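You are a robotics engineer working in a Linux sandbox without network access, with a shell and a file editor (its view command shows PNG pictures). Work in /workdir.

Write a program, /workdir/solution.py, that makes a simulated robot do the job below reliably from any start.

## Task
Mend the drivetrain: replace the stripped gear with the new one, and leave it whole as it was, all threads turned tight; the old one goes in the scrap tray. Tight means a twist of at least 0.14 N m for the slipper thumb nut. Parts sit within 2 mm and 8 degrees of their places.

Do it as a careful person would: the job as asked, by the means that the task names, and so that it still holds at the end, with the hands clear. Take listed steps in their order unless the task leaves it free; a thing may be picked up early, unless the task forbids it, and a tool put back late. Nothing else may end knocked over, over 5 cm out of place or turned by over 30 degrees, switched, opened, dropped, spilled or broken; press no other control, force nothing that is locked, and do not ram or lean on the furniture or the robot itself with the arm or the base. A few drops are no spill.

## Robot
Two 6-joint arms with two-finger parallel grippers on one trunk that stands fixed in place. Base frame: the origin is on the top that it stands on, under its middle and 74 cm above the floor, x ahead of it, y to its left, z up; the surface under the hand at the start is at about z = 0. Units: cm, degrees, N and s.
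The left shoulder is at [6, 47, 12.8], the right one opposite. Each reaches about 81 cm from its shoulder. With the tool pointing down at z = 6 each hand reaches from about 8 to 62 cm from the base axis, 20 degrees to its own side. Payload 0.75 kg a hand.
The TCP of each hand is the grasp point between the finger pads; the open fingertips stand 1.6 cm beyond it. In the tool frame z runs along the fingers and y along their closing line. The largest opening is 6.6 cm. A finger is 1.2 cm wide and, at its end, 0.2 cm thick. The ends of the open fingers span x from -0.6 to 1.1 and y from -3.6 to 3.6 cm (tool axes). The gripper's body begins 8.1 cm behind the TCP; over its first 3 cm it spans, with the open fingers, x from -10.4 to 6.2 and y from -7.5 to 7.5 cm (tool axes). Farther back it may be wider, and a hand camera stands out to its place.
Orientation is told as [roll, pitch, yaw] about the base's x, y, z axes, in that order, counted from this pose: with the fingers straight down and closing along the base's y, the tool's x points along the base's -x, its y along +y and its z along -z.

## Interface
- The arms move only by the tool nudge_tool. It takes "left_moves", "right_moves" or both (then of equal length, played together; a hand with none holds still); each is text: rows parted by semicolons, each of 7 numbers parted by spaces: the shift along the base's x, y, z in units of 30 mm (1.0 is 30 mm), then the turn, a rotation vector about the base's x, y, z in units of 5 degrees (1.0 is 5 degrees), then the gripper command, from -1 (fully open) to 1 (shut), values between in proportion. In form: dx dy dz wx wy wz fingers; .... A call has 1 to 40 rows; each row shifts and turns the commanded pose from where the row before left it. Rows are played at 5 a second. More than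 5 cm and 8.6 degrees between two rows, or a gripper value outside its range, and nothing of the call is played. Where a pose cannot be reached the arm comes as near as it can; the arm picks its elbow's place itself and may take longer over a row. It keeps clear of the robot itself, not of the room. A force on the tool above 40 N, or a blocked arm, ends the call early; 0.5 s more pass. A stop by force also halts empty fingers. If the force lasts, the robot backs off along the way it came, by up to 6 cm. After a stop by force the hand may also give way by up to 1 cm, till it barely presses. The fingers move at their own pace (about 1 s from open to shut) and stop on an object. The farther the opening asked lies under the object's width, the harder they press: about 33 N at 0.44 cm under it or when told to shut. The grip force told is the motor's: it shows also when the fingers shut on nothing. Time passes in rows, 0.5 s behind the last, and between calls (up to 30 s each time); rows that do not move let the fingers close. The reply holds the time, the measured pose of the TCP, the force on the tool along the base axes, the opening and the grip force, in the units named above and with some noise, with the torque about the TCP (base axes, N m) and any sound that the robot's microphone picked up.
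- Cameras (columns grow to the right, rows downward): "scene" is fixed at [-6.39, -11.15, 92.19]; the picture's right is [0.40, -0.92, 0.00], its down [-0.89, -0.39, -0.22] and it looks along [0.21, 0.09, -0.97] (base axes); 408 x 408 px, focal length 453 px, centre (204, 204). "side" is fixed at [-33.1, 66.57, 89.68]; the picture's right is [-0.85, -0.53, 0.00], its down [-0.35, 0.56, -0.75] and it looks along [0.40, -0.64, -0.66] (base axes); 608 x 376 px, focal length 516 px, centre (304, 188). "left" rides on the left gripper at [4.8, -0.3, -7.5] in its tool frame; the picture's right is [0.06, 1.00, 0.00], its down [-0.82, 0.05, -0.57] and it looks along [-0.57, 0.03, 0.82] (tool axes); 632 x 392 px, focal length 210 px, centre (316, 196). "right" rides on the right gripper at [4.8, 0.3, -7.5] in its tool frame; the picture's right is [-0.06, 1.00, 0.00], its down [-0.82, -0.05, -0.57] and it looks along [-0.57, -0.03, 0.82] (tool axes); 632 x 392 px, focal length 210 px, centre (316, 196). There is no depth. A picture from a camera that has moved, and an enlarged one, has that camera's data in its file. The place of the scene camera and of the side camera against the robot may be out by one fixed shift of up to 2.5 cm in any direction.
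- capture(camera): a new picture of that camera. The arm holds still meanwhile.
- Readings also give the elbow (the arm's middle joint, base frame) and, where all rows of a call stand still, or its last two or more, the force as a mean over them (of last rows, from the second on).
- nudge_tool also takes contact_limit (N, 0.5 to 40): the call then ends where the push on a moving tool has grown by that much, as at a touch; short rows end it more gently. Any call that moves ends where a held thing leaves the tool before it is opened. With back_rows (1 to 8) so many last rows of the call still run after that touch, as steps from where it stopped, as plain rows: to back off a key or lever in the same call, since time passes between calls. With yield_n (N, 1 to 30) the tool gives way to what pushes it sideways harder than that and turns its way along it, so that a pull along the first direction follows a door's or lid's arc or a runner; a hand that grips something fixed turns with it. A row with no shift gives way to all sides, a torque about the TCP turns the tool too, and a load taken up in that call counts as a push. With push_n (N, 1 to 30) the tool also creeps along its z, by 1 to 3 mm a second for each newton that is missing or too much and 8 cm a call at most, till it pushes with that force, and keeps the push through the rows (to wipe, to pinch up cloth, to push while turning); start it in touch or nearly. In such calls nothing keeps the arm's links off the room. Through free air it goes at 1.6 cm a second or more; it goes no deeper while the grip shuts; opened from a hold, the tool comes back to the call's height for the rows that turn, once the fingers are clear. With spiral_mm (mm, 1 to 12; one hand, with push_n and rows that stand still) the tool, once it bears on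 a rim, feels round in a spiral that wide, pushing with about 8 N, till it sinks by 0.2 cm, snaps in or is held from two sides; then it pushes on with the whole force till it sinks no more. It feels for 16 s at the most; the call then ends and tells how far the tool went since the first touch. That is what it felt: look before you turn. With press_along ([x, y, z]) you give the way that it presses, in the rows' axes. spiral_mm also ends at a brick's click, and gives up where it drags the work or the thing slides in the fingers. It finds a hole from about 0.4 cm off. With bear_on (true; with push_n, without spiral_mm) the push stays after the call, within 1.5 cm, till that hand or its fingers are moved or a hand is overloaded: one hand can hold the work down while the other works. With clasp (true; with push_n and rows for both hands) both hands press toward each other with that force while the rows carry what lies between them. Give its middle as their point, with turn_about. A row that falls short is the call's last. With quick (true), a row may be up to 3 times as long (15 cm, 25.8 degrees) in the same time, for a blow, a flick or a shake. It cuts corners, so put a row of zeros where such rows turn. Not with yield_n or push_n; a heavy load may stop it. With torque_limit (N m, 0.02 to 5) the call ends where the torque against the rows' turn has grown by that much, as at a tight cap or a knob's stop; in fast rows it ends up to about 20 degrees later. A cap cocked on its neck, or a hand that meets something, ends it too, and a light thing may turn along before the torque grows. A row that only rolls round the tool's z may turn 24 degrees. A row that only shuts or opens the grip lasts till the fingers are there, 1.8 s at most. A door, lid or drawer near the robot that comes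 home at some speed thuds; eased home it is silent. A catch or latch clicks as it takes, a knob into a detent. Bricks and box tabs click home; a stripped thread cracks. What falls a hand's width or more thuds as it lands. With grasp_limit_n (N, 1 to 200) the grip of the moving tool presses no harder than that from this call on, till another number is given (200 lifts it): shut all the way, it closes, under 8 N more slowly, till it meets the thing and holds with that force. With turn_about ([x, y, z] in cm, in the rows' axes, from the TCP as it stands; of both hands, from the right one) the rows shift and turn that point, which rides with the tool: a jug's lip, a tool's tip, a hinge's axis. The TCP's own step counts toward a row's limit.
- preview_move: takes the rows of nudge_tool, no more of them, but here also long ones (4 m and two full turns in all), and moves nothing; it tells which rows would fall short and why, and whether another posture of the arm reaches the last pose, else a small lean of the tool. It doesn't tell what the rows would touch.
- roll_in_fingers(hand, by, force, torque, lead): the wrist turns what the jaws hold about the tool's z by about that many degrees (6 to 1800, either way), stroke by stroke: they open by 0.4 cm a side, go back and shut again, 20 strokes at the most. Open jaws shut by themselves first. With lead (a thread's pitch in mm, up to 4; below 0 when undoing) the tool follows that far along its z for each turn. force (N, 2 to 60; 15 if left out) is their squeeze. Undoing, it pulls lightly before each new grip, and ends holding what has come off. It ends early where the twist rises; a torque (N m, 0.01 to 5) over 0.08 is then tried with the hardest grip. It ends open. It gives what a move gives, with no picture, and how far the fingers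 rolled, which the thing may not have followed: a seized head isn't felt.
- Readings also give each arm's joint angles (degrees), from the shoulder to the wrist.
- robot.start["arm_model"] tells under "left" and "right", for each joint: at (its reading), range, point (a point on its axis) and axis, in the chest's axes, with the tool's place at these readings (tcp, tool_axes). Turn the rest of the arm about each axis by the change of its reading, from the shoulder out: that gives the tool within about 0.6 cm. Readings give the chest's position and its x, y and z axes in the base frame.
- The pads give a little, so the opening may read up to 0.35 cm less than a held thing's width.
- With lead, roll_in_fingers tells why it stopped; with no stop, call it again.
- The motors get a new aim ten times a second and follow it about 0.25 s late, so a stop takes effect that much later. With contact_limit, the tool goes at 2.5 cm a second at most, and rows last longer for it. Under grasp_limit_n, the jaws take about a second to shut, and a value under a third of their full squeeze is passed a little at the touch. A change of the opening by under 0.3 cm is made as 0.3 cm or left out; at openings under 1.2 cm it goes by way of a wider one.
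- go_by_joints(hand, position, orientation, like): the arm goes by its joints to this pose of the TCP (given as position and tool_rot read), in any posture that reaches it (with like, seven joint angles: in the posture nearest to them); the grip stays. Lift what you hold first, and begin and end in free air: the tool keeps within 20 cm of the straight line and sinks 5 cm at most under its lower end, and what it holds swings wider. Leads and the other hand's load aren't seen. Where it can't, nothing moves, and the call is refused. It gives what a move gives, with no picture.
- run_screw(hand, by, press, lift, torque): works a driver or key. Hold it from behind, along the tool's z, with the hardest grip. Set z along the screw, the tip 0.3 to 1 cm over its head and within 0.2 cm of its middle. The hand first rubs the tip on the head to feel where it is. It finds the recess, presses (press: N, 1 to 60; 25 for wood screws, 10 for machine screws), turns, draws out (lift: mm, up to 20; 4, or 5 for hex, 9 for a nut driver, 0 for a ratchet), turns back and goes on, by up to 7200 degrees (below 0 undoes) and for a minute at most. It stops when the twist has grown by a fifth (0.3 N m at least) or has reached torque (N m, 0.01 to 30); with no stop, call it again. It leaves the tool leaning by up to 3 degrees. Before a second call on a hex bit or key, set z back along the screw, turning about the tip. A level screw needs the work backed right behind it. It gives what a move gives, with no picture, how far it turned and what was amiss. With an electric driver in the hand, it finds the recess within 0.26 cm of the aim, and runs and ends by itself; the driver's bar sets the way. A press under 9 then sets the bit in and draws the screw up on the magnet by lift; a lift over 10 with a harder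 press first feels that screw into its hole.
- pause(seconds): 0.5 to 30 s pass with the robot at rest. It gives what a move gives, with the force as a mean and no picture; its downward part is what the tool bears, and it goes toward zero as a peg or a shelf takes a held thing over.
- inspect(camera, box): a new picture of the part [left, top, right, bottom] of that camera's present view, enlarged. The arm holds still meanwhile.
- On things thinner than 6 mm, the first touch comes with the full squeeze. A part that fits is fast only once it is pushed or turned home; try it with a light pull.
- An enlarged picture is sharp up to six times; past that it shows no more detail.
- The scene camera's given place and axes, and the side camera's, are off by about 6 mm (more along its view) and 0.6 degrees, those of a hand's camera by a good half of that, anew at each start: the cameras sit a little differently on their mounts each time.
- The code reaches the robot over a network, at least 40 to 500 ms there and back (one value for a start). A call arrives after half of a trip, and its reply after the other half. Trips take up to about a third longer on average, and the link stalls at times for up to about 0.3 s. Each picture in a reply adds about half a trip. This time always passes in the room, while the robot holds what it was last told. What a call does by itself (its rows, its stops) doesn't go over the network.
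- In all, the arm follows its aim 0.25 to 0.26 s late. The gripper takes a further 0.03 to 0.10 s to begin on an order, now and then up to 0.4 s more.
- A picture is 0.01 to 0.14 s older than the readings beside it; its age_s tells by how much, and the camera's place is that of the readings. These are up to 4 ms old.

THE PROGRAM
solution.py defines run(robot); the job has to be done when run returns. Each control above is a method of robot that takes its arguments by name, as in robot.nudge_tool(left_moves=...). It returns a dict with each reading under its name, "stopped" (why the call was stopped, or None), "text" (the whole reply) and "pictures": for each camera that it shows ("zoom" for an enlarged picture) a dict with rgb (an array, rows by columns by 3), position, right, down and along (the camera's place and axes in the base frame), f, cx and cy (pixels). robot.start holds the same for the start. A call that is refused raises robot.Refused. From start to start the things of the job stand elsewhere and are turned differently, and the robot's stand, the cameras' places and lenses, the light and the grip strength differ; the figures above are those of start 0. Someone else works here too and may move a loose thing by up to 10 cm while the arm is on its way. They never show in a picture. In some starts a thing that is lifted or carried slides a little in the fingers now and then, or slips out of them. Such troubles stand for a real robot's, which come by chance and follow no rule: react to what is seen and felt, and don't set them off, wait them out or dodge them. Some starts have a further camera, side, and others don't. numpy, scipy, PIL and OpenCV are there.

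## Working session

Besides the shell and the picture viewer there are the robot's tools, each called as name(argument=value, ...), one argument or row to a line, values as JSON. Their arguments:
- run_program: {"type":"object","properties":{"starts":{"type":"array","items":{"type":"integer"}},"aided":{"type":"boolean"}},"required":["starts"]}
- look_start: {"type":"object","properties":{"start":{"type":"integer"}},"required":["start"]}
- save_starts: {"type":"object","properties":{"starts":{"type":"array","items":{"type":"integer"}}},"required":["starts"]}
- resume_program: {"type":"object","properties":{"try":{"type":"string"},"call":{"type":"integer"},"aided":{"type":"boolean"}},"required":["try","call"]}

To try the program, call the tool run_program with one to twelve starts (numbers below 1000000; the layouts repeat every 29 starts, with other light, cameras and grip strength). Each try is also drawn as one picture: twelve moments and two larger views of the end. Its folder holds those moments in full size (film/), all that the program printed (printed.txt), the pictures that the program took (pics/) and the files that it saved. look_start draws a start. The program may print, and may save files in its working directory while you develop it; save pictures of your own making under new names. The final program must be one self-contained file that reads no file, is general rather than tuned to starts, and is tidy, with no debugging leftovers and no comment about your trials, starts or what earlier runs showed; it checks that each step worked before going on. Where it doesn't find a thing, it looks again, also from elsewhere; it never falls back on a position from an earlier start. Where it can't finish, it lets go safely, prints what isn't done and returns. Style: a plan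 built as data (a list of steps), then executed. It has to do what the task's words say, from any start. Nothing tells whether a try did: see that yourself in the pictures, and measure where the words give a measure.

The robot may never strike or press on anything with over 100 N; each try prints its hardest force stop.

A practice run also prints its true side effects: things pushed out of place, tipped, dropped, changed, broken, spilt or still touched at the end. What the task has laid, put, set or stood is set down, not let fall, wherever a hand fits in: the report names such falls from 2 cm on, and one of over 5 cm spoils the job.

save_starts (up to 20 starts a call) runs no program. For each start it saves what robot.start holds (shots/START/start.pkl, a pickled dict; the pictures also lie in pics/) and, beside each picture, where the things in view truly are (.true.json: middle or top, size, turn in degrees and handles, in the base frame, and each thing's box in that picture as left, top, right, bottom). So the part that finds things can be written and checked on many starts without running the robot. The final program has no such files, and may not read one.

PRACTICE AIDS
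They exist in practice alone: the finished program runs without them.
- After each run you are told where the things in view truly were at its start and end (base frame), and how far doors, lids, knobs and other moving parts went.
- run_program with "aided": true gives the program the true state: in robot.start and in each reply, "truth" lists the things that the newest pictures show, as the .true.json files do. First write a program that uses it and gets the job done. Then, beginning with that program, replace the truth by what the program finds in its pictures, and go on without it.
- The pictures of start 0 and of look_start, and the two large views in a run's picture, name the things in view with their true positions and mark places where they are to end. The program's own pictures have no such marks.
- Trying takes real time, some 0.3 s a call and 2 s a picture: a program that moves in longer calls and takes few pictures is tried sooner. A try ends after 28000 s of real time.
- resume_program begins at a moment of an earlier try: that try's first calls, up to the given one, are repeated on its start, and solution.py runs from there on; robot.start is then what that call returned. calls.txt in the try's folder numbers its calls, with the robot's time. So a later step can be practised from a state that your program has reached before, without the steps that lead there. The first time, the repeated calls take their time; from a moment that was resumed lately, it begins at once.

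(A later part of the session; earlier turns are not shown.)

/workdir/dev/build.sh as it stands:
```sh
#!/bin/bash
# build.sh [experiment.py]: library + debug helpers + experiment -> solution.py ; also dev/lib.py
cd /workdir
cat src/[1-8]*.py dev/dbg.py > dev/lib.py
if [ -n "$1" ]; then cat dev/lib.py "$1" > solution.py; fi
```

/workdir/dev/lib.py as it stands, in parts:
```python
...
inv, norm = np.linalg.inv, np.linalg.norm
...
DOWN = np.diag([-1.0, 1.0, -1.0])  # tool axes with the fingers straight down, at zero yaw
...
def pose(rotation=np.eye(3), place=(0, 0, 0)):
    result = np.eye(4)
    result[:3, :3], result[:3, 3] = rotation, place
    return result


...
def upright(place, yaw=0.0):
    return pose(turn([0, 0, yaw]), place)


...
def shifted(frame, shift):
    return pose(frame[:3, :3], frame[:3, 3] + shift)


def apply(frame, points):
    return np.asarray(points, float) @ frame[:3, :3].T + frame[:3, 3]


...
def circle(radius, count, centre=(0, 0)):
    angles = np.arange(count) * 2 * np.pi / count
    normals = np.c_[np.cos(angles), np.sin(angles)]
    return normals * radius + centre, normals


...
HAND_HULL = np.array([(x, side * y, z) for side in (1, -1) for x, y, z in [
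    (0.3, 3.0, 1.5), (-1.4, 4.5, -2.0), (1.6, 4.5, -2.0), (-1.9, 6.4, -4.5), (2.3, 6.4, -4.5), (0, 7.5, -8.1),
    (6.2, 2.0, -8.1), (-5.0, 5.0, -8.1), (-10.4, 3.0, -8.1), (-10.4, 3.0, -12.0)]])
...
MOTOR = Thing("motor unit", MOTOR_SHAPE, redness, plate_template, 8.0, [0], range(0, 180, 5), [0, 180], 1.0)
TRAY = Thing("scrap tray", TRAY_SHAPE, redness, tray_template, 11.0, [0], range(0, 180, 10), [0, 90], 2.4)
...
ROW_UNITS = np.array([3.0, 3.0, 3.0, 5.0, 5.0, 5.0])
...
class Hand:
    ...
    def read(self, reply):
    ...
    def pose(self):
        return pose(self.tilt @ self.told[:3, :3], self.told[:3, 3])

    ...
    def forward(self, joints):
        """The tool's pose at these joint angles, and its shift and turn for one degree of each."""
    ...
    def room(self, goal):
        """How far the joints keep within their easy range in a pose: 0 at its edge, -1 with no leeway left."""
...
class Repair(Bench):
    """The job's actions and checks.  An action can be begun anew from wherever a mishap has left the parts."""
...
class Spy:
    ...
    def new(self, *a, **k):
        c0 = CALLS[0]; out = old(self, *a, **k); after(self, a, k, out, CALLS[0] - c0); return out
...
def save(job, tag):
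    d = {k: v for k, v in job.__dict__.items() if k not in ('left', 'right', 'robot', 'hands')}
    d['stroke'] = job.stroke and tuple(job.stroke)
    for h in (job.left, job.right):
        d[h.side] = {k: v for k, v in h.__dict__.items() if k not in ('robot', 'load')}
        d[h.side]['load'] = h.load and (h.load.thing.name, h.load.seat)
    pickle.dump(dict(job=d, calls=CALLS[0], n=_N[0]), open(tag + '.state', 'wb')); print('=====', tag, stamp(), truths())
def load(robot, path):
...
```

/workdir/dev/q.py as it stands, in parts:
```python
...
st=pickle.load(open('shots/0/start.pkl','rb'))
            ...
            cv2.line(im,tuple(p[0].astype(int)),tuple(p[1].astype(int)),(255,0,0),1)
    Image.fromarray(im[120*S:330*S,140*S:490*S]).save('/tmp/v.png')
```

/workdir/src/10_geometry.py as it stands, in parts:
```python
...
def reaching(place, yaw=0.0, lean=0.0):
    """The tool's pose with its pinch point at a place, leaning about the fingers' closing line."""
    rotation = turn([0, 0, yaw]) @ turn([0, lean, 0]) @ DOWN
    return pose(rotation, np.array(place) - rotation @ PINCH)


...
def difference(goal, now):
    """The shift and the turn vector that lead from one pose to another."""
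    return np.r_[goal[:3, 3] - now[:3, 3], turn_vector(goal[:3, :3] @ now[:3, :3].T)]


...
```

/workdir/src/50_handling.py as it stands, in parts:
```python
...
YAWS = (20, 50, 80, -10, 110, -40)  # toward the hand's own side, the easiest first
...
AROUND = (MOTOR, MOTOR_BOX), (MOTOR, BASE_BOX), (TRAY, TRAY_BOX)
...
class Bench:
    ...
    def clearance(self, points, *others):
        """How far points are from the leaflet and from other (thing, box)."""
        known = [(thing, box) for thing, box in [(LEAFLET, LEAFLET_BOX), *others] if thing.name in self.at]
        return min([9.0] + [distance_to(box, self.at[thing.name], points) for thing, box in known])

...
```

View /workdir/runs/042_start4008/film.png

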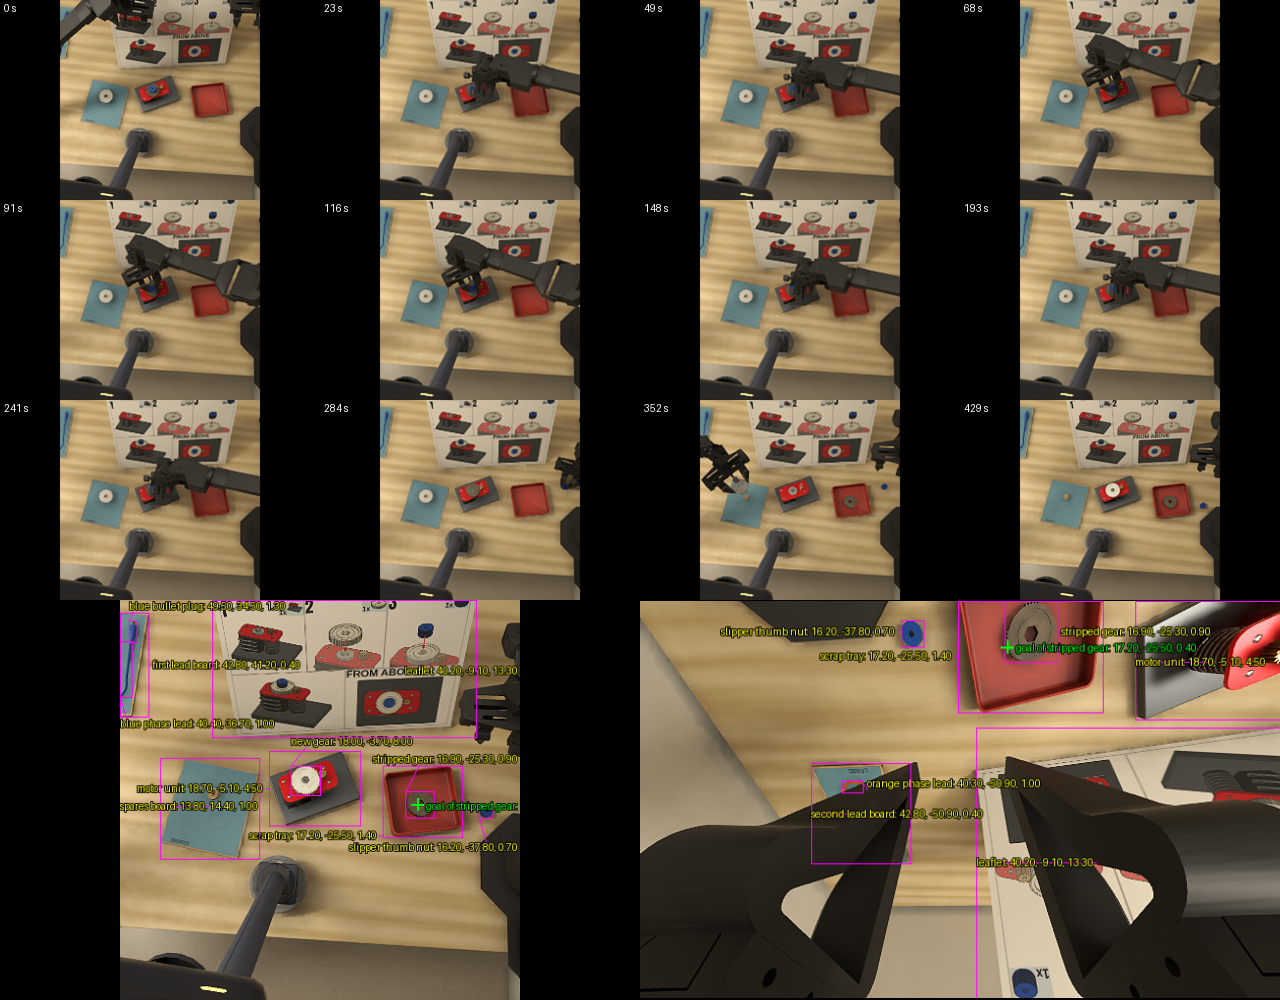

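```bash
cd /workdir; cat src/10_geometry.py | sed -n 1,200p; cat > dev/q4.py <<'EOF'
exec(open('dev/q.py').read().split("if __name__")[0])
class R: start=st; Refused=Exception
job=Repair(R()); h=job.right
def joints_for(h,goal):
    joints=np.array([65.0, 20, 90, 0, 75, 65])
    for _ in range(40):
        tool, jac = h.forward(joints); step=np.linalg.lstsq(jac, difference(goal, tool), rcond=1e-3)[0]
        joints += step * min(1.0, 30 / max(abs(step).max(), 1e-9))
    return joints.round(0)
if __name__=='__main__':
  print(st['arm_model']['right']['range'], st['arm_model']['right']['point'])
  for z in (0.85,13.5):
    for lean in (12,20,24,28,32,36):
        print('z',z,'lean',lean,[(y,round(h.room(reaching([16.2,-37.8,z],-y,lean)),2)) for y in YAWS])
  for y in YAWS:
    for z in (0.85,13.5): print(y,z,joints_for(h,reaching([16.2,-37.8,z],-y,24)))
EOF
python3 dev/q4.py; for n in 310_zoom 311_right 312_zoom 315_zoom 320_zoom; do cat runs/042_start4008/pics/$n.json; echo; done
```

```text
"""Mend the drivetrain: nut off, stripped gear to the scrap tray, new gear on, nut on and tight.

The arm's readings are millimetres and degrees off, so every grasp and every fit is steered by the
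hand's own camera: outline models of the parts are fitted to its pictures, and the camera's seat on
the hand is found from the fingertips.  Units are cm, degrees and N; poses are 4 x 4 matrices.
"""
from collections import namedtuple
from itertools import groupby

import cv2
import numpy as np
from scipy.ndimage import gaussian_filter1d
from scipy.spatial.transform import Rotation

inv, norm = np.linalg.inv, np.linalg.norm


class Trouble(Exception):
    """A step did not work."""


# ---------------------------------------------------------------------------------------- geometry

DOWN = np.diag([-1.0, 1.0, -1.0])  # tool axes with the fingers straight down, at zero yaw
PINCH = np.array([0.0, 0.0, 1.1])  # the point between the pads where parts are held, in tool axes
UP = np.array([0.0, 0.0, 1.0])


def pose(rotation=np.eye(3), place=(0, 0, 0)):
    result = np.eye(4)
    result[:3, :3], result[:3, 3] = rotation, place
    return result


def turn(vector):
    return Rotation.from_rotvec(np.array(vector, float), degrees=True).as_matrix()


def turn_vector(rotation):
    return Rotation.from_matrix(rotation).as_rotvec(degrees=True)


def upright(place, yaw=0.0):
    return pose(turn([0, 0, yaw]), place)


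def reaching(place, yaw=0.0, lean=0.0):
    """The tool's pose with its pinch point at a place, leaning about the fingers' closing line."""
    rotation = turn([0, 0, yaw]) @ turn([0, lean, 0]) @ DOWN
    return pose(rotation, np.array(place) - rotation @ PINCH)


def shifted(frame, shift):
    return pose(frame[:3, :3], frame[:3, 3] + shift)


def apply(frame, points):
    return np.asarray(points, float) @ frame[:3, :3].T + frame[:3, 3]


def difference(goal, now):
    """The shift and the turn vector that lead from one pose to another."""
    return np.r_[goal[:3, 3] - now[:3, 3], turn_vector(goal[:3, :3] @ now[:3, :3].T)]


def yaw_of(frame):
    return float(np.degrees(np.arctan2(-frame[0, 1], frame[1, 1])))


def lean_of(frame):
    return float(np.degrees(np.arccos(min(1.0, abs(frame[2, 2])))))


def levelling(frame):
    """The least rotation that stands the frame's z axis upright."""
    axis = np.cross(frame[:3, 2], [0, 0, 1])
    return turn(axis / max(norm(axis), 1e-9) * np.degrees(np.arctan2(norm(axis), frame[2, 2])))


def wrapped(angle, period=360.0):
    return (angle + period / 2) % period - period / 2


[[-175.0, 175.0], [-104.0, 70.0], [0.0, 0.0], [2.0, 178.0], [-175.0, 175.0], [-105.0, 126.0], [-175.0, 175.0]] [[6.0, -47.0, -4.8], [6.0, -47.0, 0.0], [6.0, -47.0, 0.0], [13.18, -40.84, 29.09], [28.35, -27.83, 29.92], [35.93, -21.32, 30.33], [35.79, -21.41, 19.86]]
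z 0.85 lean 12 [(20, -0.39), (50, -0.62), (80, -0.86), (-10, -0.23), (110, -1.06), (-40, -0.17)]
z 0.85 lean 20 [(20, -0.2), (50, -0.55), (80, -0.96), (-10, 0.05), (110, -1.32), (-40, 0.14)]
z 0.85 lean 24 [(20, -0.09), (50, -0.51), (80, -0.99), (-10, 0.18), (110, -1.44), (-40, 0.29)]
z 0.85 lean 28 [(20, 0.01), (50, -0.46), (80, -1.01), (-10, 0.32), (110, -1.54), (-40, 0.44)]
z 0.85 lean 32 [(20, 0.12), (50, -0.4), (80, -1.02), (-10, 0.46), (110, -1.64), (-40, 0.58)]
z 0.85 lean 36 [(20, 0.22), (50, -0.33), (80, -1.01), (-10, 0.59), (110, -1.71), (-40, 0.73)]
z 13.5 lean 12 [(20, 0.75), (50, 0.59), (80, 0.42), (-10, 0.87), (110, 0.3), (-40, 0.92)]
z 13.5 lean 20 [(20, 0.84), (50, 0.58), (80, 0.3), (-10, 1.03), (110, 0.09), (-40, 1.11)]
z 13.5 lean 24 [(20, 0.89), (50, 0.57), (80, 0.24), (-10, 1.11), (110, -0.01), (-40, 1.06)]
z 13.5 lean 28 [(20, 0.93), (50, 0.57), (80, 0.18), (-10, 0.95), (110, -0.12), (-40, 0.85)]
z 13.5 lean 32 [(20, 0.97), (50, 0.56), (80, 0.12), (-10, 0.75), (110, -0.22), (-40, 0.64)]
z 13.5 lean 36 [(20, 0.84), (50, 0.55), (80, 0.07), (-10, 0.55), (110, -0.33), (-40, 0.43)]
20 0.85 [ 19. -10. 151.  17.  59.  27.]
20 13.5 [ 19. -29. 137.  15.  91.  37.]
50 0.85 [  9. -17. 158.  25.  55.  42.]
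50 13.5 [  9. -36. 141.  21.  88.  56.]
80 0.85 [  4. -28. 165.  32.  50.  61.]
80 13.5 [  4. -47. 146.  24.  84.  80.]
-10 0.85 [ 30.  -7. 147.   9.  62.  14.]
-10 13.5 [ 30. -24. 133.   8.  94.  19.]
110 0.85 [  9. -43. 172.  31.  44.  97.]
110 13.5 [  9. -59. 150.  21.  78. 116.]
-40 0.85 [ 41.  -5. 146.   1.  64.   1.]
-40 13.5 [ 41. -22. 132.   1.  94.   1.]
{"position": [22.31, -37.54, 14.51], "right": [0.3936, 0.9189, 0.0265], "down": [0.8875, -0.3874, 0.25], "along": [0.2399, -0.0748, -0.9679], "f": 839.7, "cx": 300.0, "cy": 316.0, "age_s": 0.036}
{"position": [22.31, -37.53, 14.5], "right": [0.3934, 0.919, 0.0266], "down": [0.8875, -0.3872, 0.2499], "along": [0.2399, -0.0746, -0.9679], "f": 209.9, "cx": 316.0, "cy": 196.0, "age_s": 0.05}
{"position": [22.3, -37.53, 14.49], "right": [0.3934, 0.919, 0.0266], "down": [0.8876, -0.3872, 0.2498], "along": [0.2398, -0.0746, -0.9679], "f": 839.7, "cx": 460.0, "cy": 784.0, "age_s": 0.028}
{"position": [14.81, -37.53, 23.3], "right": [-0.1154, 0.9929, 0.0263], "down": [0.9543, 0.1035, 0.2802], "along": [0.2755, 0.0575, -0.9596], "f": 839.7, "cx": 300.0, "cy": 372.0, "age_s": 0.041}
{"position": [14.03, -37.45, 23.1], "right": [-0.119, 0.9927, 0.0228], "down": [0.9596, 0.1092, 0.2595], "along": [0.2551, 0.0528, -0.9655], "f": 839.7, "cx": 304.0, "cy": 340.0, "age_s": 0.044}
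```

```bash
cd /workdir; sed -n 270,282p runs/042_start4008/calls.txt; cat > dev/p2.py <<'EOF'
def run(robot):
    s=robot.start
    told=pose(Rotation.from_euler("xyz", s["right_tool_rot"], degrees=True).as_matrix() @ DOWN, s["right_position"])
    print(s['text'][:900])
    def prev(goal):
        above=shifted(goal,[0,0,12.5])
        rows=[difference(above,told),difference(goal,above)]
        text="; ".join(" ".join(f"{v:.5f}" for v in (*(r/ROW_UNITS),0)) for r in rows)
        try: return robot.preview_move(right_moves=text)
        except robot.Refused as e: return {'text':'REFUSED '+str(e)}
    for yaw,lean in ((10,24),(40,24),(-20,24),(10,12),(10,36),(40,36),(70,24),(-50,24),(40,8)):
        r=prev(reaching([16.2,-37.8,0.85],yaw,lean)); print(yaw,lean,{k:v for k,v in r.items() if k!='pictures'} if yaw==10 and lean==24 else r['text'][:400])
EOF
dev/build.sh dev/p2.py
```

```text
270 397.8 s nudge_tool
271 397.9 s inspect
272 398.1 s capture
273 398.4 s inspect
274 400.2 s nudge_tool
275 401.6 s nudge_tool
276 401.7 s inspect
277 404.8 s nudge_tool
278 405.6 s nudge_tool
279 407.9 s nudge_tool
280 409.0 s nudge_tool
281 409.1 s inspect
282 411.6 s nudge_tool
```

resume_program(
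  try="042_start4008",
  call=275,
)

```text
start 4008: the program ran to its end; ended at 403 s after 9 calls; force stops 0; side effects: none; picture: runs/043_start4008/film.png
truly, at the start (base frame, cm): motor unit middle [18.7, -5.1, 4.5], turned -66.0 degrees; new gear middle [16.3, 14.0, 1.9], turned -99.0 degrees; slipper thumb nut middle [18.0, -3.7, 9.2], turned -66.0 degrees; stripped gear middle [18.0, -3.7, 8.0], turned -66.0 degrees; scrap top [17.5, -24.9, 0.4], turned -80.0 degrees; leaflet middle [40.2, -9.1, 13.3], turned -83.0 degrees; orange phase lead middle [40.3, -50.9, 1.0]; orange bullet plug middle [49.5, -48.7, 1.3], turned -90.0 degrees; second lead board middle [42.8, -50.9, 0.4], turned -90.0 degrees; scrap tray middle [17.5, -24.9, 1.4], turned -80.0 degrees; orange bullet plug middle [49.5, -53.1, 1.3], turned -90.0 degrees; spares board middle [13.8, 14.3, 1.0], turned -99.0 degrees; blue phase lead middle [40.4, 36.7, 1.0]; blue bullet plug middle [49.5, 34.5, 1.3], turned -90.0 degrees; blue bullet plug middle [49.5, 38.9, 1.3], turned -90.0 degrees; first lead board middle [42.8, 41.2, 0.4], turned -90.0 degrees
truly, at the end (base frame, cm): motor unit middle [18.7, -5.1, 4.5], turned -66.0 degrees; new gear middle [18.0, -3.7, 8.0], turned -67.0 degrees; slipper thumb nut middle [16.2, -37.8, 0.7], turned -46.0 degrees; stripped gear middle [16.9, -25.3, 0.9], turned -54.0 degrees; scrap top [17.2, -25.5, 0.4], turned -79.0 degrees; scrap tray middle [17.2, -25.5, 1.4], turned -79.0 degrees; blue phase lead middle [40.4, 36.7, 1.0]; orange phase lead middle [40.3, -50.9, 1.0]; spares board middle [13.8, 14.4, 1.0], turned -98.0 degrees; yellow phase lead middle [40.3, 45.7, 1.0]; first lead board middle [42.8,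 41.2, 0.4], turned -90.0 degrees; second lead board middle [42.8, -50.9, 0.4], turned -90.0 degrees; blue bullet plug middle [49.5, 34.5, 1.3], turned -90.0 degrees; blue bullet plug middle [49.5, 38.9, 1.3], turned -90.0 degrees; yellow bullet plug middle [49.5, 43.5, 1.3], turned -90.0 degrees; orange bullet plug middle [49.5, -48.7, 1.3], turned -90.0 degrees
time_s: 401.6
left_position: [21.94, 32.24, 23.02]
left_tool_rot: [-3.0, 1.9, -0.1]
left_ft_force: [3.6, -1.9, 2.2]
left_moment: [0.05, 0.18, -0.03]
left_finger_gap: 6.57
left_grasp_force: 0.1
left_joint angles: [39.5, -27.3, 0.0, 115.8, 3.6, 91.1, 39.5]
left_elbow: [-0.51, 52.39, 42.2]
right_position: [16.9, -36.98, 14.67]
right_tool_rot: [2.9, 18.7, 10.7]
right_ft_force: [6.2, 2.9, 1.1]
right_moment: [0.22, -0.2, -0.07]
right_finger_gap: 4.0
right_grasp_force: 0.1
right_joint angles: [30.5, -27.6, 0.0, 134.2, 8.9, 90.1, 18.9]
right_elbow: [-1.4, -51.39, 42.19]
right joints allow a turn about the tool's z of: [150.0, -190.0]
chest position: [-0.01, -0.01, 12.8]
chest axes: [[1.0, 0.0, 0.0], [0.0, 1.0, 0.0], [0.0, 0.0, 1.0]]
10 24 {'stopped': None, 'text': "right hand would fall short: row 2 (row 2: the arm would meet the robot's body; short by 7.6 cm and 0.0 degrees; no clear posture reaches the last pose from here; it does with the tool turned by [-14.0, -3.0, 6.0] degrees about the base axes)", 'right hand would fall short': "row 2 (row 2: the arm would meet the robot's body; short by 7.6 cm and 0.0 degrees; no clear posture reaches the last pose from here; it does with the tool turned by [-14.0, -3.0, 6.0] degrees about the base axes)"}
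40 24 every row is in reach
-20 24 right hand would fall short: row 2 (row 2: the arm would meet the robot's body; short by 8.1 cm and 0.0 degrees; no clear posture reaches the last pose from here)
10 12 right hand would fall short: row 2 (row 2: the arm would meet the robot's body; short by 7.8 cm and 0.0 degrees; no clear posture reaches the last pose from here; it does with the tool turned by [-29.0, -5.0, 6.0] degrees about the base axes)
10 36 right hand would fall short: row 2 (row 2: the arm would meet the robot's body; short by 7.5 cm and 0.0 degrees; another posture of the arm reaches the last pose)
40 36 every row is in reach
70 24 every row is in reach
-50 24 right hand would fall short: row 2 (row 2: the arm would meet the robot's body; short by 8.1 cm and 0.0 degrees; no clear posture reaches the last pose from here)
40 8 every row is in reach
```

```bash
cd /workdir; cat > dev/p2.py <<'EOF'
def run(robot):
    s=robot.start
    told=pose(Rotation.from_euler("xyz", s["right_tool_rot"], degrees=True).as_matrix() @ DOWN, s["right_position"])
    def prev(goal):
        above=shifted(goal,[0,0,12.5])
        rows=[difference(above,told),difference(goal,above)]
        text="; ".join(" ".join(f"{v:.5f}" for v in (*(r/ROW_UNITS),0)) for r in rows)
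        try: return robot.preview_move(right_moves=text)
        except robot.Refused as e: return {'text':'REFUSED '+str(e)}
    rng=np.random.default_rng(1); out=[]
    for i in range(700):
        d=rng.uniform(9,19); az=rng.uniform(-10,100); yaw=az+rng.uniform(-75,75); lean=rng.uniform(8,36)
        p=[6+d*np.cos(np.radians(az)),-47+d*np.sin(np.radians(az)),0.85]
        out.append((d,az,yaw,lean,p,prev(reaching(p,yaw,lean))['text']))
    pickle.dump(out,open('prev.pkl','wb'))
EOF
dev/build.sh dev/p2.py
```

```text
(no output)
```

resume_program(
  try="042_start4008",
  call=275,
)

```text
start 4008: the program ran to its end; ended at 477 s after 700 calls; force stops 0; side effects: none; picture: runs/044_start4008/film.png
truly, at the start (base frame, cm): motor unit middle [18.7, -5.1, 4.5], turned -66.0 degrees; new gear middle [16.3, 14.0, 1.9], turned -99.0 degrees; slipper thumb nut middle [18.0, -3.7, 9.2], turned -66.0 degrees; stripped gear middle [18.0, -3.7, 8.0], turned -66.0 degrees; scrap top [17.5, -24.9, 0.4], turned -80.0 degrees; leaflet middle [40.2, -9.1, 13.3], turned -83.0 degrees; orange phase lead middle [40.3, -50.9, 1.0]; orange bullet plug middle [49.5, -48.7, 1.3], turned -90.0 degrees; second lead board middle [42.8, -50.9, 0.4], turned -90.0 degrees; scrap tray middle [17.5, -24.9, 1.4], turned -80.0 degrees; orange bullet plug middle [49.5, -53.1, 1.3], turned -90.0 degrees; spares board middle [13.8, 14.3, 1.0], turned -99.0 degrees; blue phase lead middle [40.4, 36.7, 1.0]; blue bullet plug middle [49.5, 34.5, 1.3], turned -90.0 degrees; blue bullet plug middle [49.5, 38.9, 1.3], turned -90.0 degrees; first lead board middle [42.8, 41.2, 0.4], turned -90.0 degrees
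truly, at the end (base frame, cm): motor unit middle [18.7, -5.1, 4.5], turned -66.0 degrees; new gear middle [18.0, -3.7, 8.0], turned -67.0 degrees; slipper thumb nut middle [16.2, -37.8, 0.7], turned -46.0 degrees; stripped gear middle [16.9, -25.3, 0.9], turned -54.0 degrees; scrap top [17.2, -25.5, 0.4], turned -79.0 degrees; scrap tray middle [17.2, -25.5, 1.4], turned -79.0 degrees; blue phase lead middle [40.4, 36.7, 1.0]; orange phase lead middle [40.3, -50.9, 1.0]; spares board middle [13.8, 14.4, 1.0], turned -98.0 degrees; yellow phase lead middle [40.3, 45.7, 1.0]; first lead board middle [42.8, 41.2, 0.4], turned -90.0 degrees; second lead board middle [42.8, -50.9, 0.4], turned -90.0 degrees; blue bullet plug middle [49.5, 34.5, 1.3], turned -90.0 degrees; blue bullet plug middle [49.5, 38.9, 1.3], turned -90.0 degrees; yellow bullet plug middle [49.5, 43.5, 1.3], turned -90.0 degrees; orange bullet plug middle [49.5, -48.7, 1.3], turned -90.0 degrees
```

```bash
cd /workdir; cat > dev/q5.py <<'EOF'
exec(open('dev/q4.py').read().split("if __name__")[0]+"\n" if False else open('dev/q4.py').read().rsplit("if __name__",1)[0])
import matplotlib; matplotlib.use('Agg'); import matplotlib.pyplot as plt
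out=pickle.load(open('runs/044_start4008/prev.pkl','rb'))
from collections import Counter
import re
def kind(t):
    if 'every row' in t: return 'ok'
    return re.sub(r'[-0-9.]+','',t.split('(',1)[1].split(';')[0])
print(Counter(kind(o[5]) for o in out))
fig,ax=plt.subplots(2,3,figsize=(17,10))
col=['g' if kind(o[5])=='ok' else 'r' if 'body' in o[5] else 'b' for o in out]
d,az,yaw,lean=np.array([o[:4] for o in out]).T
ax[0,0].scatter(d,yaw-az,c=col,s=12); ax[0,0].set_title('d, yaw-az')
ax[0,1].scatter(d,lean,c=col,s=12); ax[0,1].set_title('d, lean')
ax[0,2].scatter(d,az,c=col,s=12); ax[0,2].set_title('d, az')
hull=[apply(reaching(o[4],o[2],o[3]),HAND_HULL) for o in out]
r=np.array([norm(hh[:,:2]-[6,-47],axis=1).min() for hh in hull])
room=np.array([h.room(reaching(o[4],o[2],o[3])) for o in out])
ax[1,0].scatter(r,room.clip(-2,2),c=col,s=12); ax[1,0].set_title('r, room')
J=np.array([joints_for(h,reaching(o[4],o[2],o[3])) for o in out])
ax[1,1].scatter(J[:,2],r,c=col,s=12); ax[1,1].set_title('elbow, r')
ax[1,2].scatter(yaw-az,r,c=col,s=12); ax[1,2].set_title('yaw-az, r')
plt.tight_layout(); plt.savefig('/tmp/v.png',dpi=80)
EOF
python3 dev/q5.py
```

```text
Traceback (most recent call last):
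  File "/workdir/dev/q5.py", line 2, in <module>
    import matplotlib; matplotlib.use('Agg'); import matplotlib.pyplot as plt
    ^^^^^^^^^^^^^^^^^
ModuleNotFoundError: No module named 'matplotlib'
```

View /tmp/v.png

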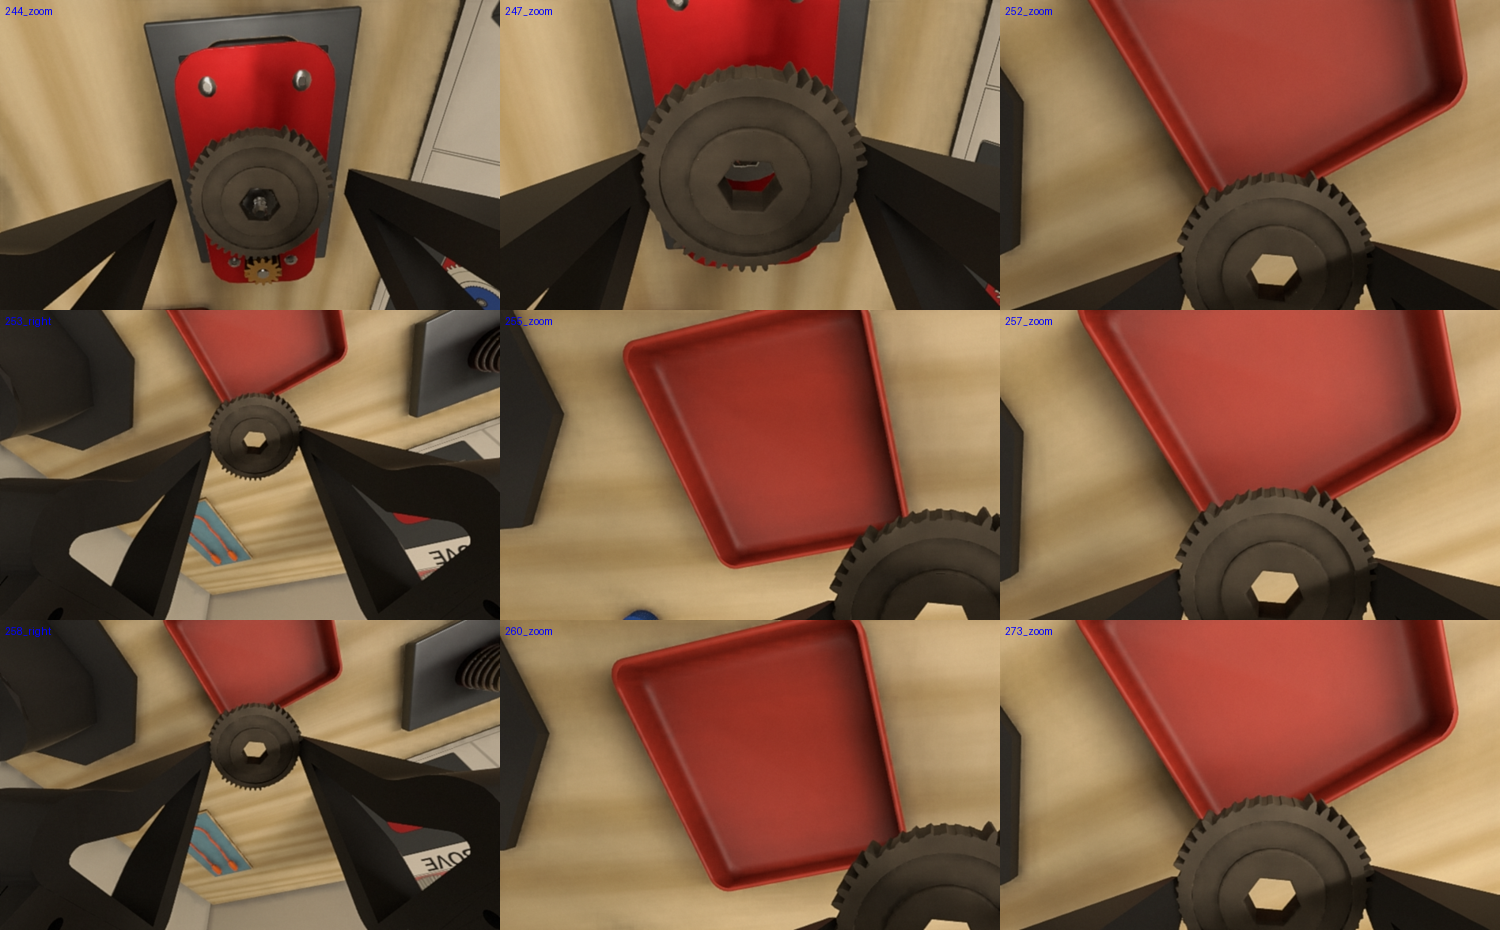

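```bash
cd /workdir; cat > dev/q5.py <<'EOF'
exec(open('dev/q4.py').read().rsplit("if __name__",1)[0])
out=pickle.load(open('runs/044_start4008/prev.pkl','rb'))
from collections import Counter
import re
def kind(t):
    if 'every row' in t: return 'ok'
    return re.sub(r'[-0-9.]+','',t.split('(',1)[1].split(';')[0])
print(Counter(kind(o[5]) for o in out))
col=[(0,160,0) if kind(o[5])=='ok' else (0,0,255) if 'body' in o[5] else (255,0,0) for o in out]
def sc(x,y,title):
    im=np.full((420,500,3),255,np.uint8)
    X=lambda v:int(45+(v-x.min())/np.ptp(x)*440); Y=lambda v:int(390-(v-y.min())/np.ptp(y)*360)
    for a,b,c in zip(x,y,col): cv2.circle(im,(X(a),Y(b)),3,c,-1)
    for v in np.linspace(x.min(),x.max(),6): cv2.putText(im,'%.1f'%v,(X(v)-20,412),0,0.4,(0,0,0))
    for v in np.linspace(y.min(),y.max(),6): cv2.putText(im,'%.1f'%v,(0,Y(v)),0,0.4,(0,0,0))
    cv2.putText(im,title,(150,15),0,0.55,(0,0,0)); return im
d,az,yaw,lean=np.array([o[:4] for o in out]).T
hull=[apply(reaching(o[4],o[2],o[3]),HAND_HULL) for o in out]
r=np.array([norm(hh[:,:2]-[6,-47],axis=1).min() for hh in hull])
room=np.array([h.room(reaching(o[4],o[2],o[3])) for o in out])
J=np.array([joints_for(h,reaching(o[4],o[2],o[3])) for o in out])
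cv2.imwrite('/tmp/v.png',np.vstack([np.hstack([sc(d,yaw-az,'d, yaw-az'),sc(d,lean,'d, lean'),sc(d,az,'d, az')]),np.hstack([sc(r,room.clip(-2,2),'r, room'),sc(J[:,2].clip(120,180),r,'elbow, r'),sc(yaw-az,r,'yaw-az, r')])]))
EOF
python3 dev/q5.py
```

```text
Counter({"row : the arm would meet the robot's body": 444, 'ok': 256})
```

View /tmp/v.png

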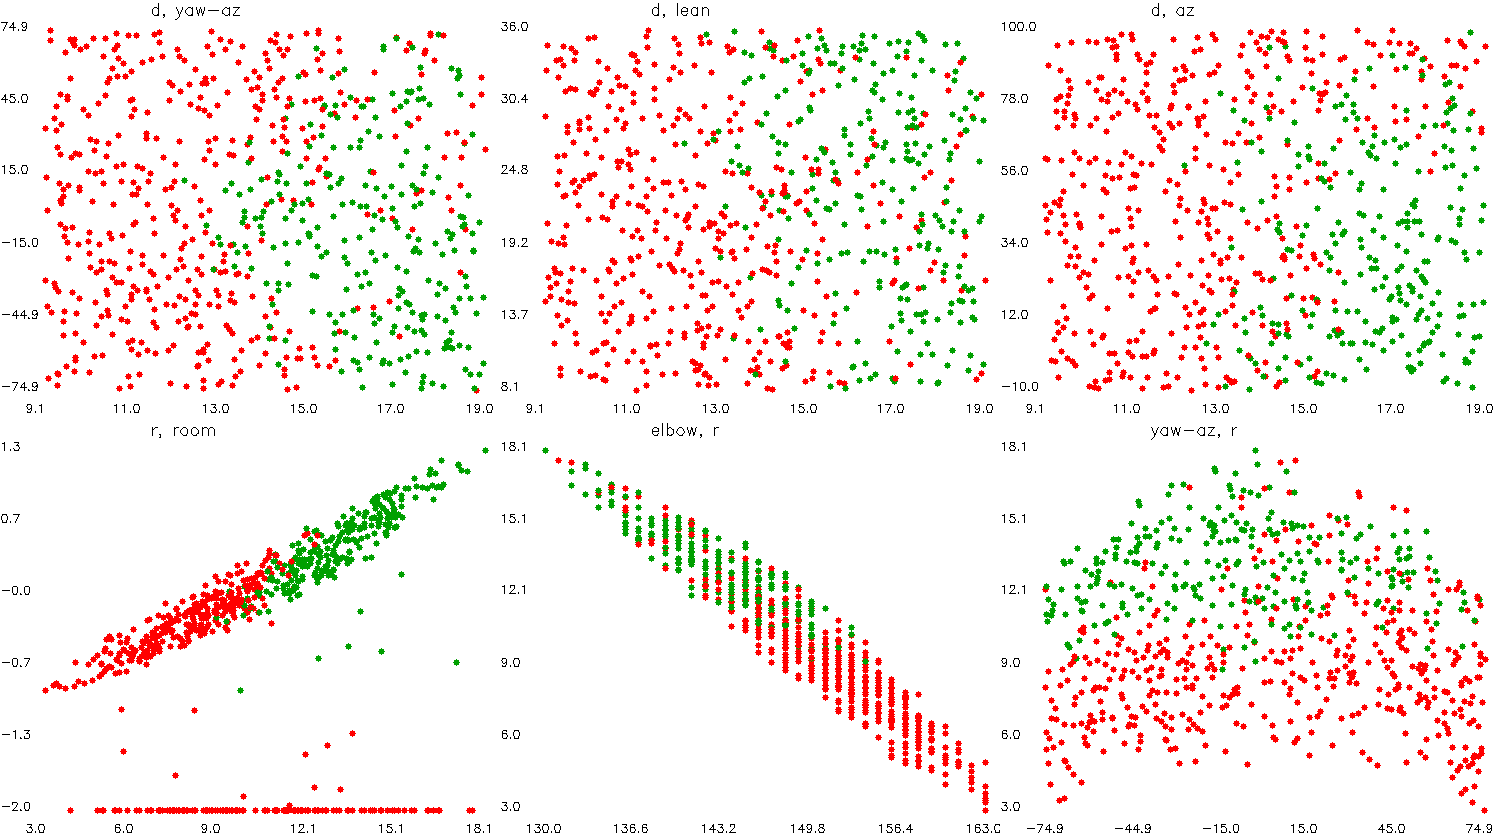

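```bash
cd /workdir; cat > dev/q6.py <<'EOF'
exec(open('dev/q4.py').read().rsplit("if __name__",1)[0])
job.at[TRAY.name]=upright([17.2,-25.5,0],-79); job.at[MOTOR.name]=upright([18,-3.7,0],-66)
for lean in (20,24,28):
  for y in range(-70,81,15):
    g=reaching([16.2,-37.8,0.85],y,lean); hh=apply(g,HAND_HULL)
    print(lean,y,'room %.2f'%h.room(g),'clear %.1f'%job.clearance(hh,*AROUND),'r %.1f'%norm(hh[:,:2]-[6,-47],axis=1).min())
EOF
python3 dev/q6.py; awk '{print $1":"$2":"substr($4,1,3)}' runs/042_start4009/calls.txt | sed -n 330,560p | tr '\n' ' '; echo; ls runs/042_start4009/pics | grep png | tr '\n' ' '
```

```text
20 -70 room -0.83 clear 4.5 r 5.6
20 -55 room -0.62 clear 3.5 r 6.3
20 -40 room -0.42 clear 2.7 r 7.4
20 -25 room -0.25 clear 2.1 r 8.1
20 -10 room -0.10 clear 1.8 r 9.3
20 5 room 0.02 clear 1.3 r 10.4
20 20 room 0.10 clear 0.7 r 10.5
20 35 room 0.14 clear 0.6 r 11.0
20 50 room 0.13 clear 0.6 r 10.9
20 65 room 0.09 clear 0.9 r 10.5
20 80 room 0.01 clear 1.8 r 10.4
24 -70 room -0.83 clear 4.5 r 5.4
24 -55 room -0.59 clear 3.7 r 6.5
24 -40 room -0.36 clear 2.8 r 7.5
24 -25 room -0.15 clear 2.2 r 8.3
24 -10 room 0.02 clear 1.9 r 9.7
24 5 room 0.15 clear 1.2 r 11.0
24 20 room 0.24 clear 0.6 r 11.3
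24 35 room 0.29 clear 0.4 r 11.7
24 50 room 0.28 clear 0.4 r 11.7
24 65 room 0.24 clear 0.8 r 11.2
24 80 room 0.14 clear 1.6 r 11.0
28 -70 room -0.82 clear 4.5 r 5.3
28 -55 room -0.54 clear 3.7 r 6.7
28 -40 room -0.29 clear 3.0 r 7.6
28 -25 room -0.06 clear 2.3 r 8.6
28 -10 room 0.13 clear 1.9 r 10.1
28 5 room 0.28 clear 1.2 r 11.6
28 20 room 0.38 clear 0.5 r 12.0
28 35 room 0.43 clear 0.2 r 12.5
28 50 room 0.43 clear 0.2 r 12.4
28 65 room 0.38 clear 0.6 r 12.0
28 80 room 0.27 clear 1.3 r 11.6
330:473.1:ins 331:474.1:nud 332:475.0:nud 333:476.2:nud 334:477.1:nud 335:478.1:nud 336:478.9:nud 337:479.1:ins 338:479.4:ins 339:480.6:nud 340:481.4:nud 341:482.3:nud 342:483.2:nud 343:484.2:nud 344:485.3:nud 345:485.4:ins 346:485.7:ins 347:487.1:nud 348:488.0:nud 349:489.1:nud 350:490.3:nud 351:491.2:nud 352:491.3:ins 353:491.6:ins 354:492.6:nud 355:493.5:nud 356:494.3:nud 357:495.2:nud 358:496.2:nud 359:500.0:nud 360:501.1:nud 361:503.3:nud 362:504.4:nud 363:508.5:nud 364:509.9:nud 365:511.2:nud 366:512.1:nud 367:512.2:ins 368:512.5:ins 369:514.1:nud 370:515.0:nud 371:516.3:nud 372:517.3:nud 373:518.4:nud 374:519.4:nud 375:519.5:ins 376:519.9:ins 377:520.9:nud 378:521.8:nud 379:522.6:nud 380:523.5:nud 381:524.6:nud 382:525.5:nud 383:525.7:ins 384:526.0:ins 385:527.1:nud 386:528.0:nud 387:529.0:nud 388:529.8:nud 389:530.7:nud 390:531.5:nud 391:535.5:nud 392:536.5:nud 393:538.8:nud 394:539.8:nud 395:543.9:nud 396:545.1:nud 397:545.3:ins 398:545.6:ins 399:546.8:nud 400:547.6:nud 401:548.5:nud 402:548.6:ins 403:548.9:ins 404:550.1:nud 405:550.9:nud 406:551.8:nud 407:552.6:nud 408:553.6:nud 409:557.5:nud 410:558.5:nud 411:560.8:nud 412:561.9:nud 413:562.9:nud 414:567.0:nud 415:568.4:nud 416:569.3:nud 417:570.5:nud 418:571.4:nud 419:571.5:ins 420:571.8:ins 421:573.2:nud 422:574.1:nud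 423:574.2:ins 424:574.5:ins 425:576.0:nud 426:576.8:nud 427:577.0:ins 428:577.2:ins 429:578.3:nud 430:579.1:nud 431:580.0:nud 432:580.9:nud 433:581.7:nud 434:582.5:nud 435:583.5:nud 436:587.4:nud 437:588.5:nud 438:590.7:nud 439:591.8:nud 440:592.8:nud 441:596.9:nud 442:598.4:nud 443:599.4:nud 444:600.5:nud 445:601.3:nud 446:601.5:ins 447:601.8:ins 448:603.2:nud 449:604.2:nud 450:605.1:nud 451:606.0:nud 452:606.1:ins 453:606.4:ins 454:607.5:nud 455:608.3:nud 456:609.2:nud 457:610.0:nud 458:610.9:nud 459:614.8:nud 460:615.9:nud 461:618.1:nud 462:619.3:nud 463:623.4:nud 464:624.6:nud 465:625.7:nud 466:625.9:ins 467:626.1:ins 468:627.4:nud 469:627.5:ins 470:627.8:ins 471:628.8:nud 472:629.7:nud 473:630.5:nud 474:631.4:nud 475:632.2:nud 476:633.1:nud 477:637.0:nud 478:638.0:nud 479:640.3:nud 480:641.4:nud 481:645.5:nud 482:646.8:nud 483:647.6:nud 484:647.8:ins 485:648.0:ins 486:649.2:nud 487:650.1:nud 488:651.4:nud 489:652.2:nud 490:652.4:ins 491:652.7:ins 492:653.7:nud 493:654.6:nud 494:655.4:nud 495:656.3:nud 496:657.2:nud 497:658.1:nud 498:659.0:nud 499:662.8:nud 500:663.9:nud 501:666.1:nud 502:667.2:nud 503:668.2:nud 504:672.3:nud 505:674.0:nud 506:675.1:nud 507:676.4:nud 508:677.3:nud 509:677.5:ins 510:677.8:ins 511:679.4:nud 512:679.5:ins 513:679.8:ins 514:680.8:nud 515:681.7:nud 516:682.5:nud 517:683.4:nud 518:684.2:nud 519:688.1:nud 520:689.2:nud 521:691.4:nud 522:692.5:nud 523:696.5:nud 524:697.6:nud 525:700.5:nud 526:701.3:nud 527:701.5:cap 528:703.5:nud 529:705.0:nud 530:705.1:ins 531:706.5:nud 532:707.4:nud 533:708.2:nud 534:709.1:nud 535:710.0:nud 536:710.8:nud 537:711.7:nud 538:712.6:nud 539:713.5:nud 540:714.3:nud 541:715.2:nud 542:716.4:nud 543:718.1:nud 544:720.7:nud 545:722.1:nud 546:723.4:nud 547:723.5:ins 548:726.9:nud 549:727.0:ins 550:728.6:nud 551:729.5:nud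 552:729.6:ins 553:730.8:nud 554:731.7:nud 555:731.9:ins 556:734.1:nud 557:735.7:nud 558:735.9:ins 559:738.0:nud 560:741.5:nud 
000_left.png 000_right.png 000_scene.png 000_side.png 002_left.png 004_left.png 007_right.png 009_right.png 010_scene.png 013_right.png 014_right.png 017_right.png 021_zoom.png 024_zoom.png 037_zoom.png 045_zoom.png 055_zoom.png 064_zoom.png 074_zoom.png 080_zoom.png 088_zoom.png 097_zoom.png 106_zoom.png 112_zoom.png 121_zoom.png 129_zoom.png 137_zoom.png 144_zoom.png 150_zoom.png 161_zoom.png 173_zoom.png 184_zoom.png 193_zoom.png 197_right.png 200_zoom.png 218_zoom.png 223_zoom.png 226_zoom.png 228_zoom.png 231_zoom.png 235_zoom.png 238_zoom.png 239_zoom.png 254_zoom.png 255_zoom.png 260_zoom.png 261_left.png 264_left.png 265_zoom.png 267_zoom.png 268_left.png 269_zoom.png 271_zoom.png 277_zoom.png 281_zoom.png 284_zoom.png 288_zoom.png 289_zoom.png 294_zoom.png 295_zoom.png 299_zoom.png 300_zoom.png 303_zoom.png 304_zoom.png 310_zoom.png 311_zoom.png 324_zoom.png 328_zoom.png 329_zoom.png 335_zoom.png 337_zoom.png 339_zoom.png 342_zoom.png 346_zoom.png 349_zoom.png 350_zoom.png 356_zoom.png 357_zoom.png 362_zoom.png 363_zoom.png 371_zoom.png 372_zoom.png 379_zoom.png 380_zoom.png 387_zoom.png 388_zoom.png 394_zoom.png 395_zoom.png 410_zoom.png 411_zoom.png 418_zoom.png 420_zoom.png 427_zoom.png 428_zoom.png 441_zoom.png 442_zoom.png 447_zoom.png 448_zoom.png 464_zoom.png 465_zoom.png 468_zoom.png 469_zoom.png 473_zoom.png 474_zoom.png 492_zoom.png 493_zoom.png 498_zoom.png 499_zoom.png 513_zoom.png 514_zoom.png 516_zoom.png 517_zoom.png 532_zoom.png 533_zoom.png 538_zoom.png 539_zoom.png 558_zoom.png 559_zoom.png 561_zoom.png 562_zoom.png 576_right.png 579_zoom.png 597_zoom.png 599_zoom.png 602_zoom.png 605_zoom.png 608_zoom.png 611_zoom.png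 612_zoom.png 615_zoom.png 616_zoom.png 619_zoom.png 620_zoom.png 632_zoom.png 633_zoom.png 635_zoom.png 644_zoom.png 654_zoom.png 663_zoom.png 672_zoom.png 682_zoom.png 690_zoom.png 699_zoom.png 709_zoom.png 718_zoom.png 727_zoom.png 737_zoom.png 746_zoom.png 755_zoom.png 765_zoom.png 774_zoom.png 783_zoom.png 803_zoom.png 813_zoom.png 814_zoom.png 
```

```bash
cd /workdir; python3 -c "
from PIL import Image, ImageDraw
import json
ns=['346_zoom','349_zoom','350_zoom','356_zoom','362_zoom','363_zoom','394_zoom','410_zoom','561_zoom','605_zoom','611_zoom','619_zoom']
o=Image.new('RGB',(3*500,4*310))
for i,n in enumerate(ns):
    im=Image.open(f'runs/042_start4009/pics/{n}.png').convert('RGB').resize((500,310)); ImageDraw.Draw(im).text((5,5),n,fill=(0,255,0)); o.paste(im,((i%3)*500,(i//3)*310))
o.save('/tmp/v.png')"
```

```text
(no output)
```

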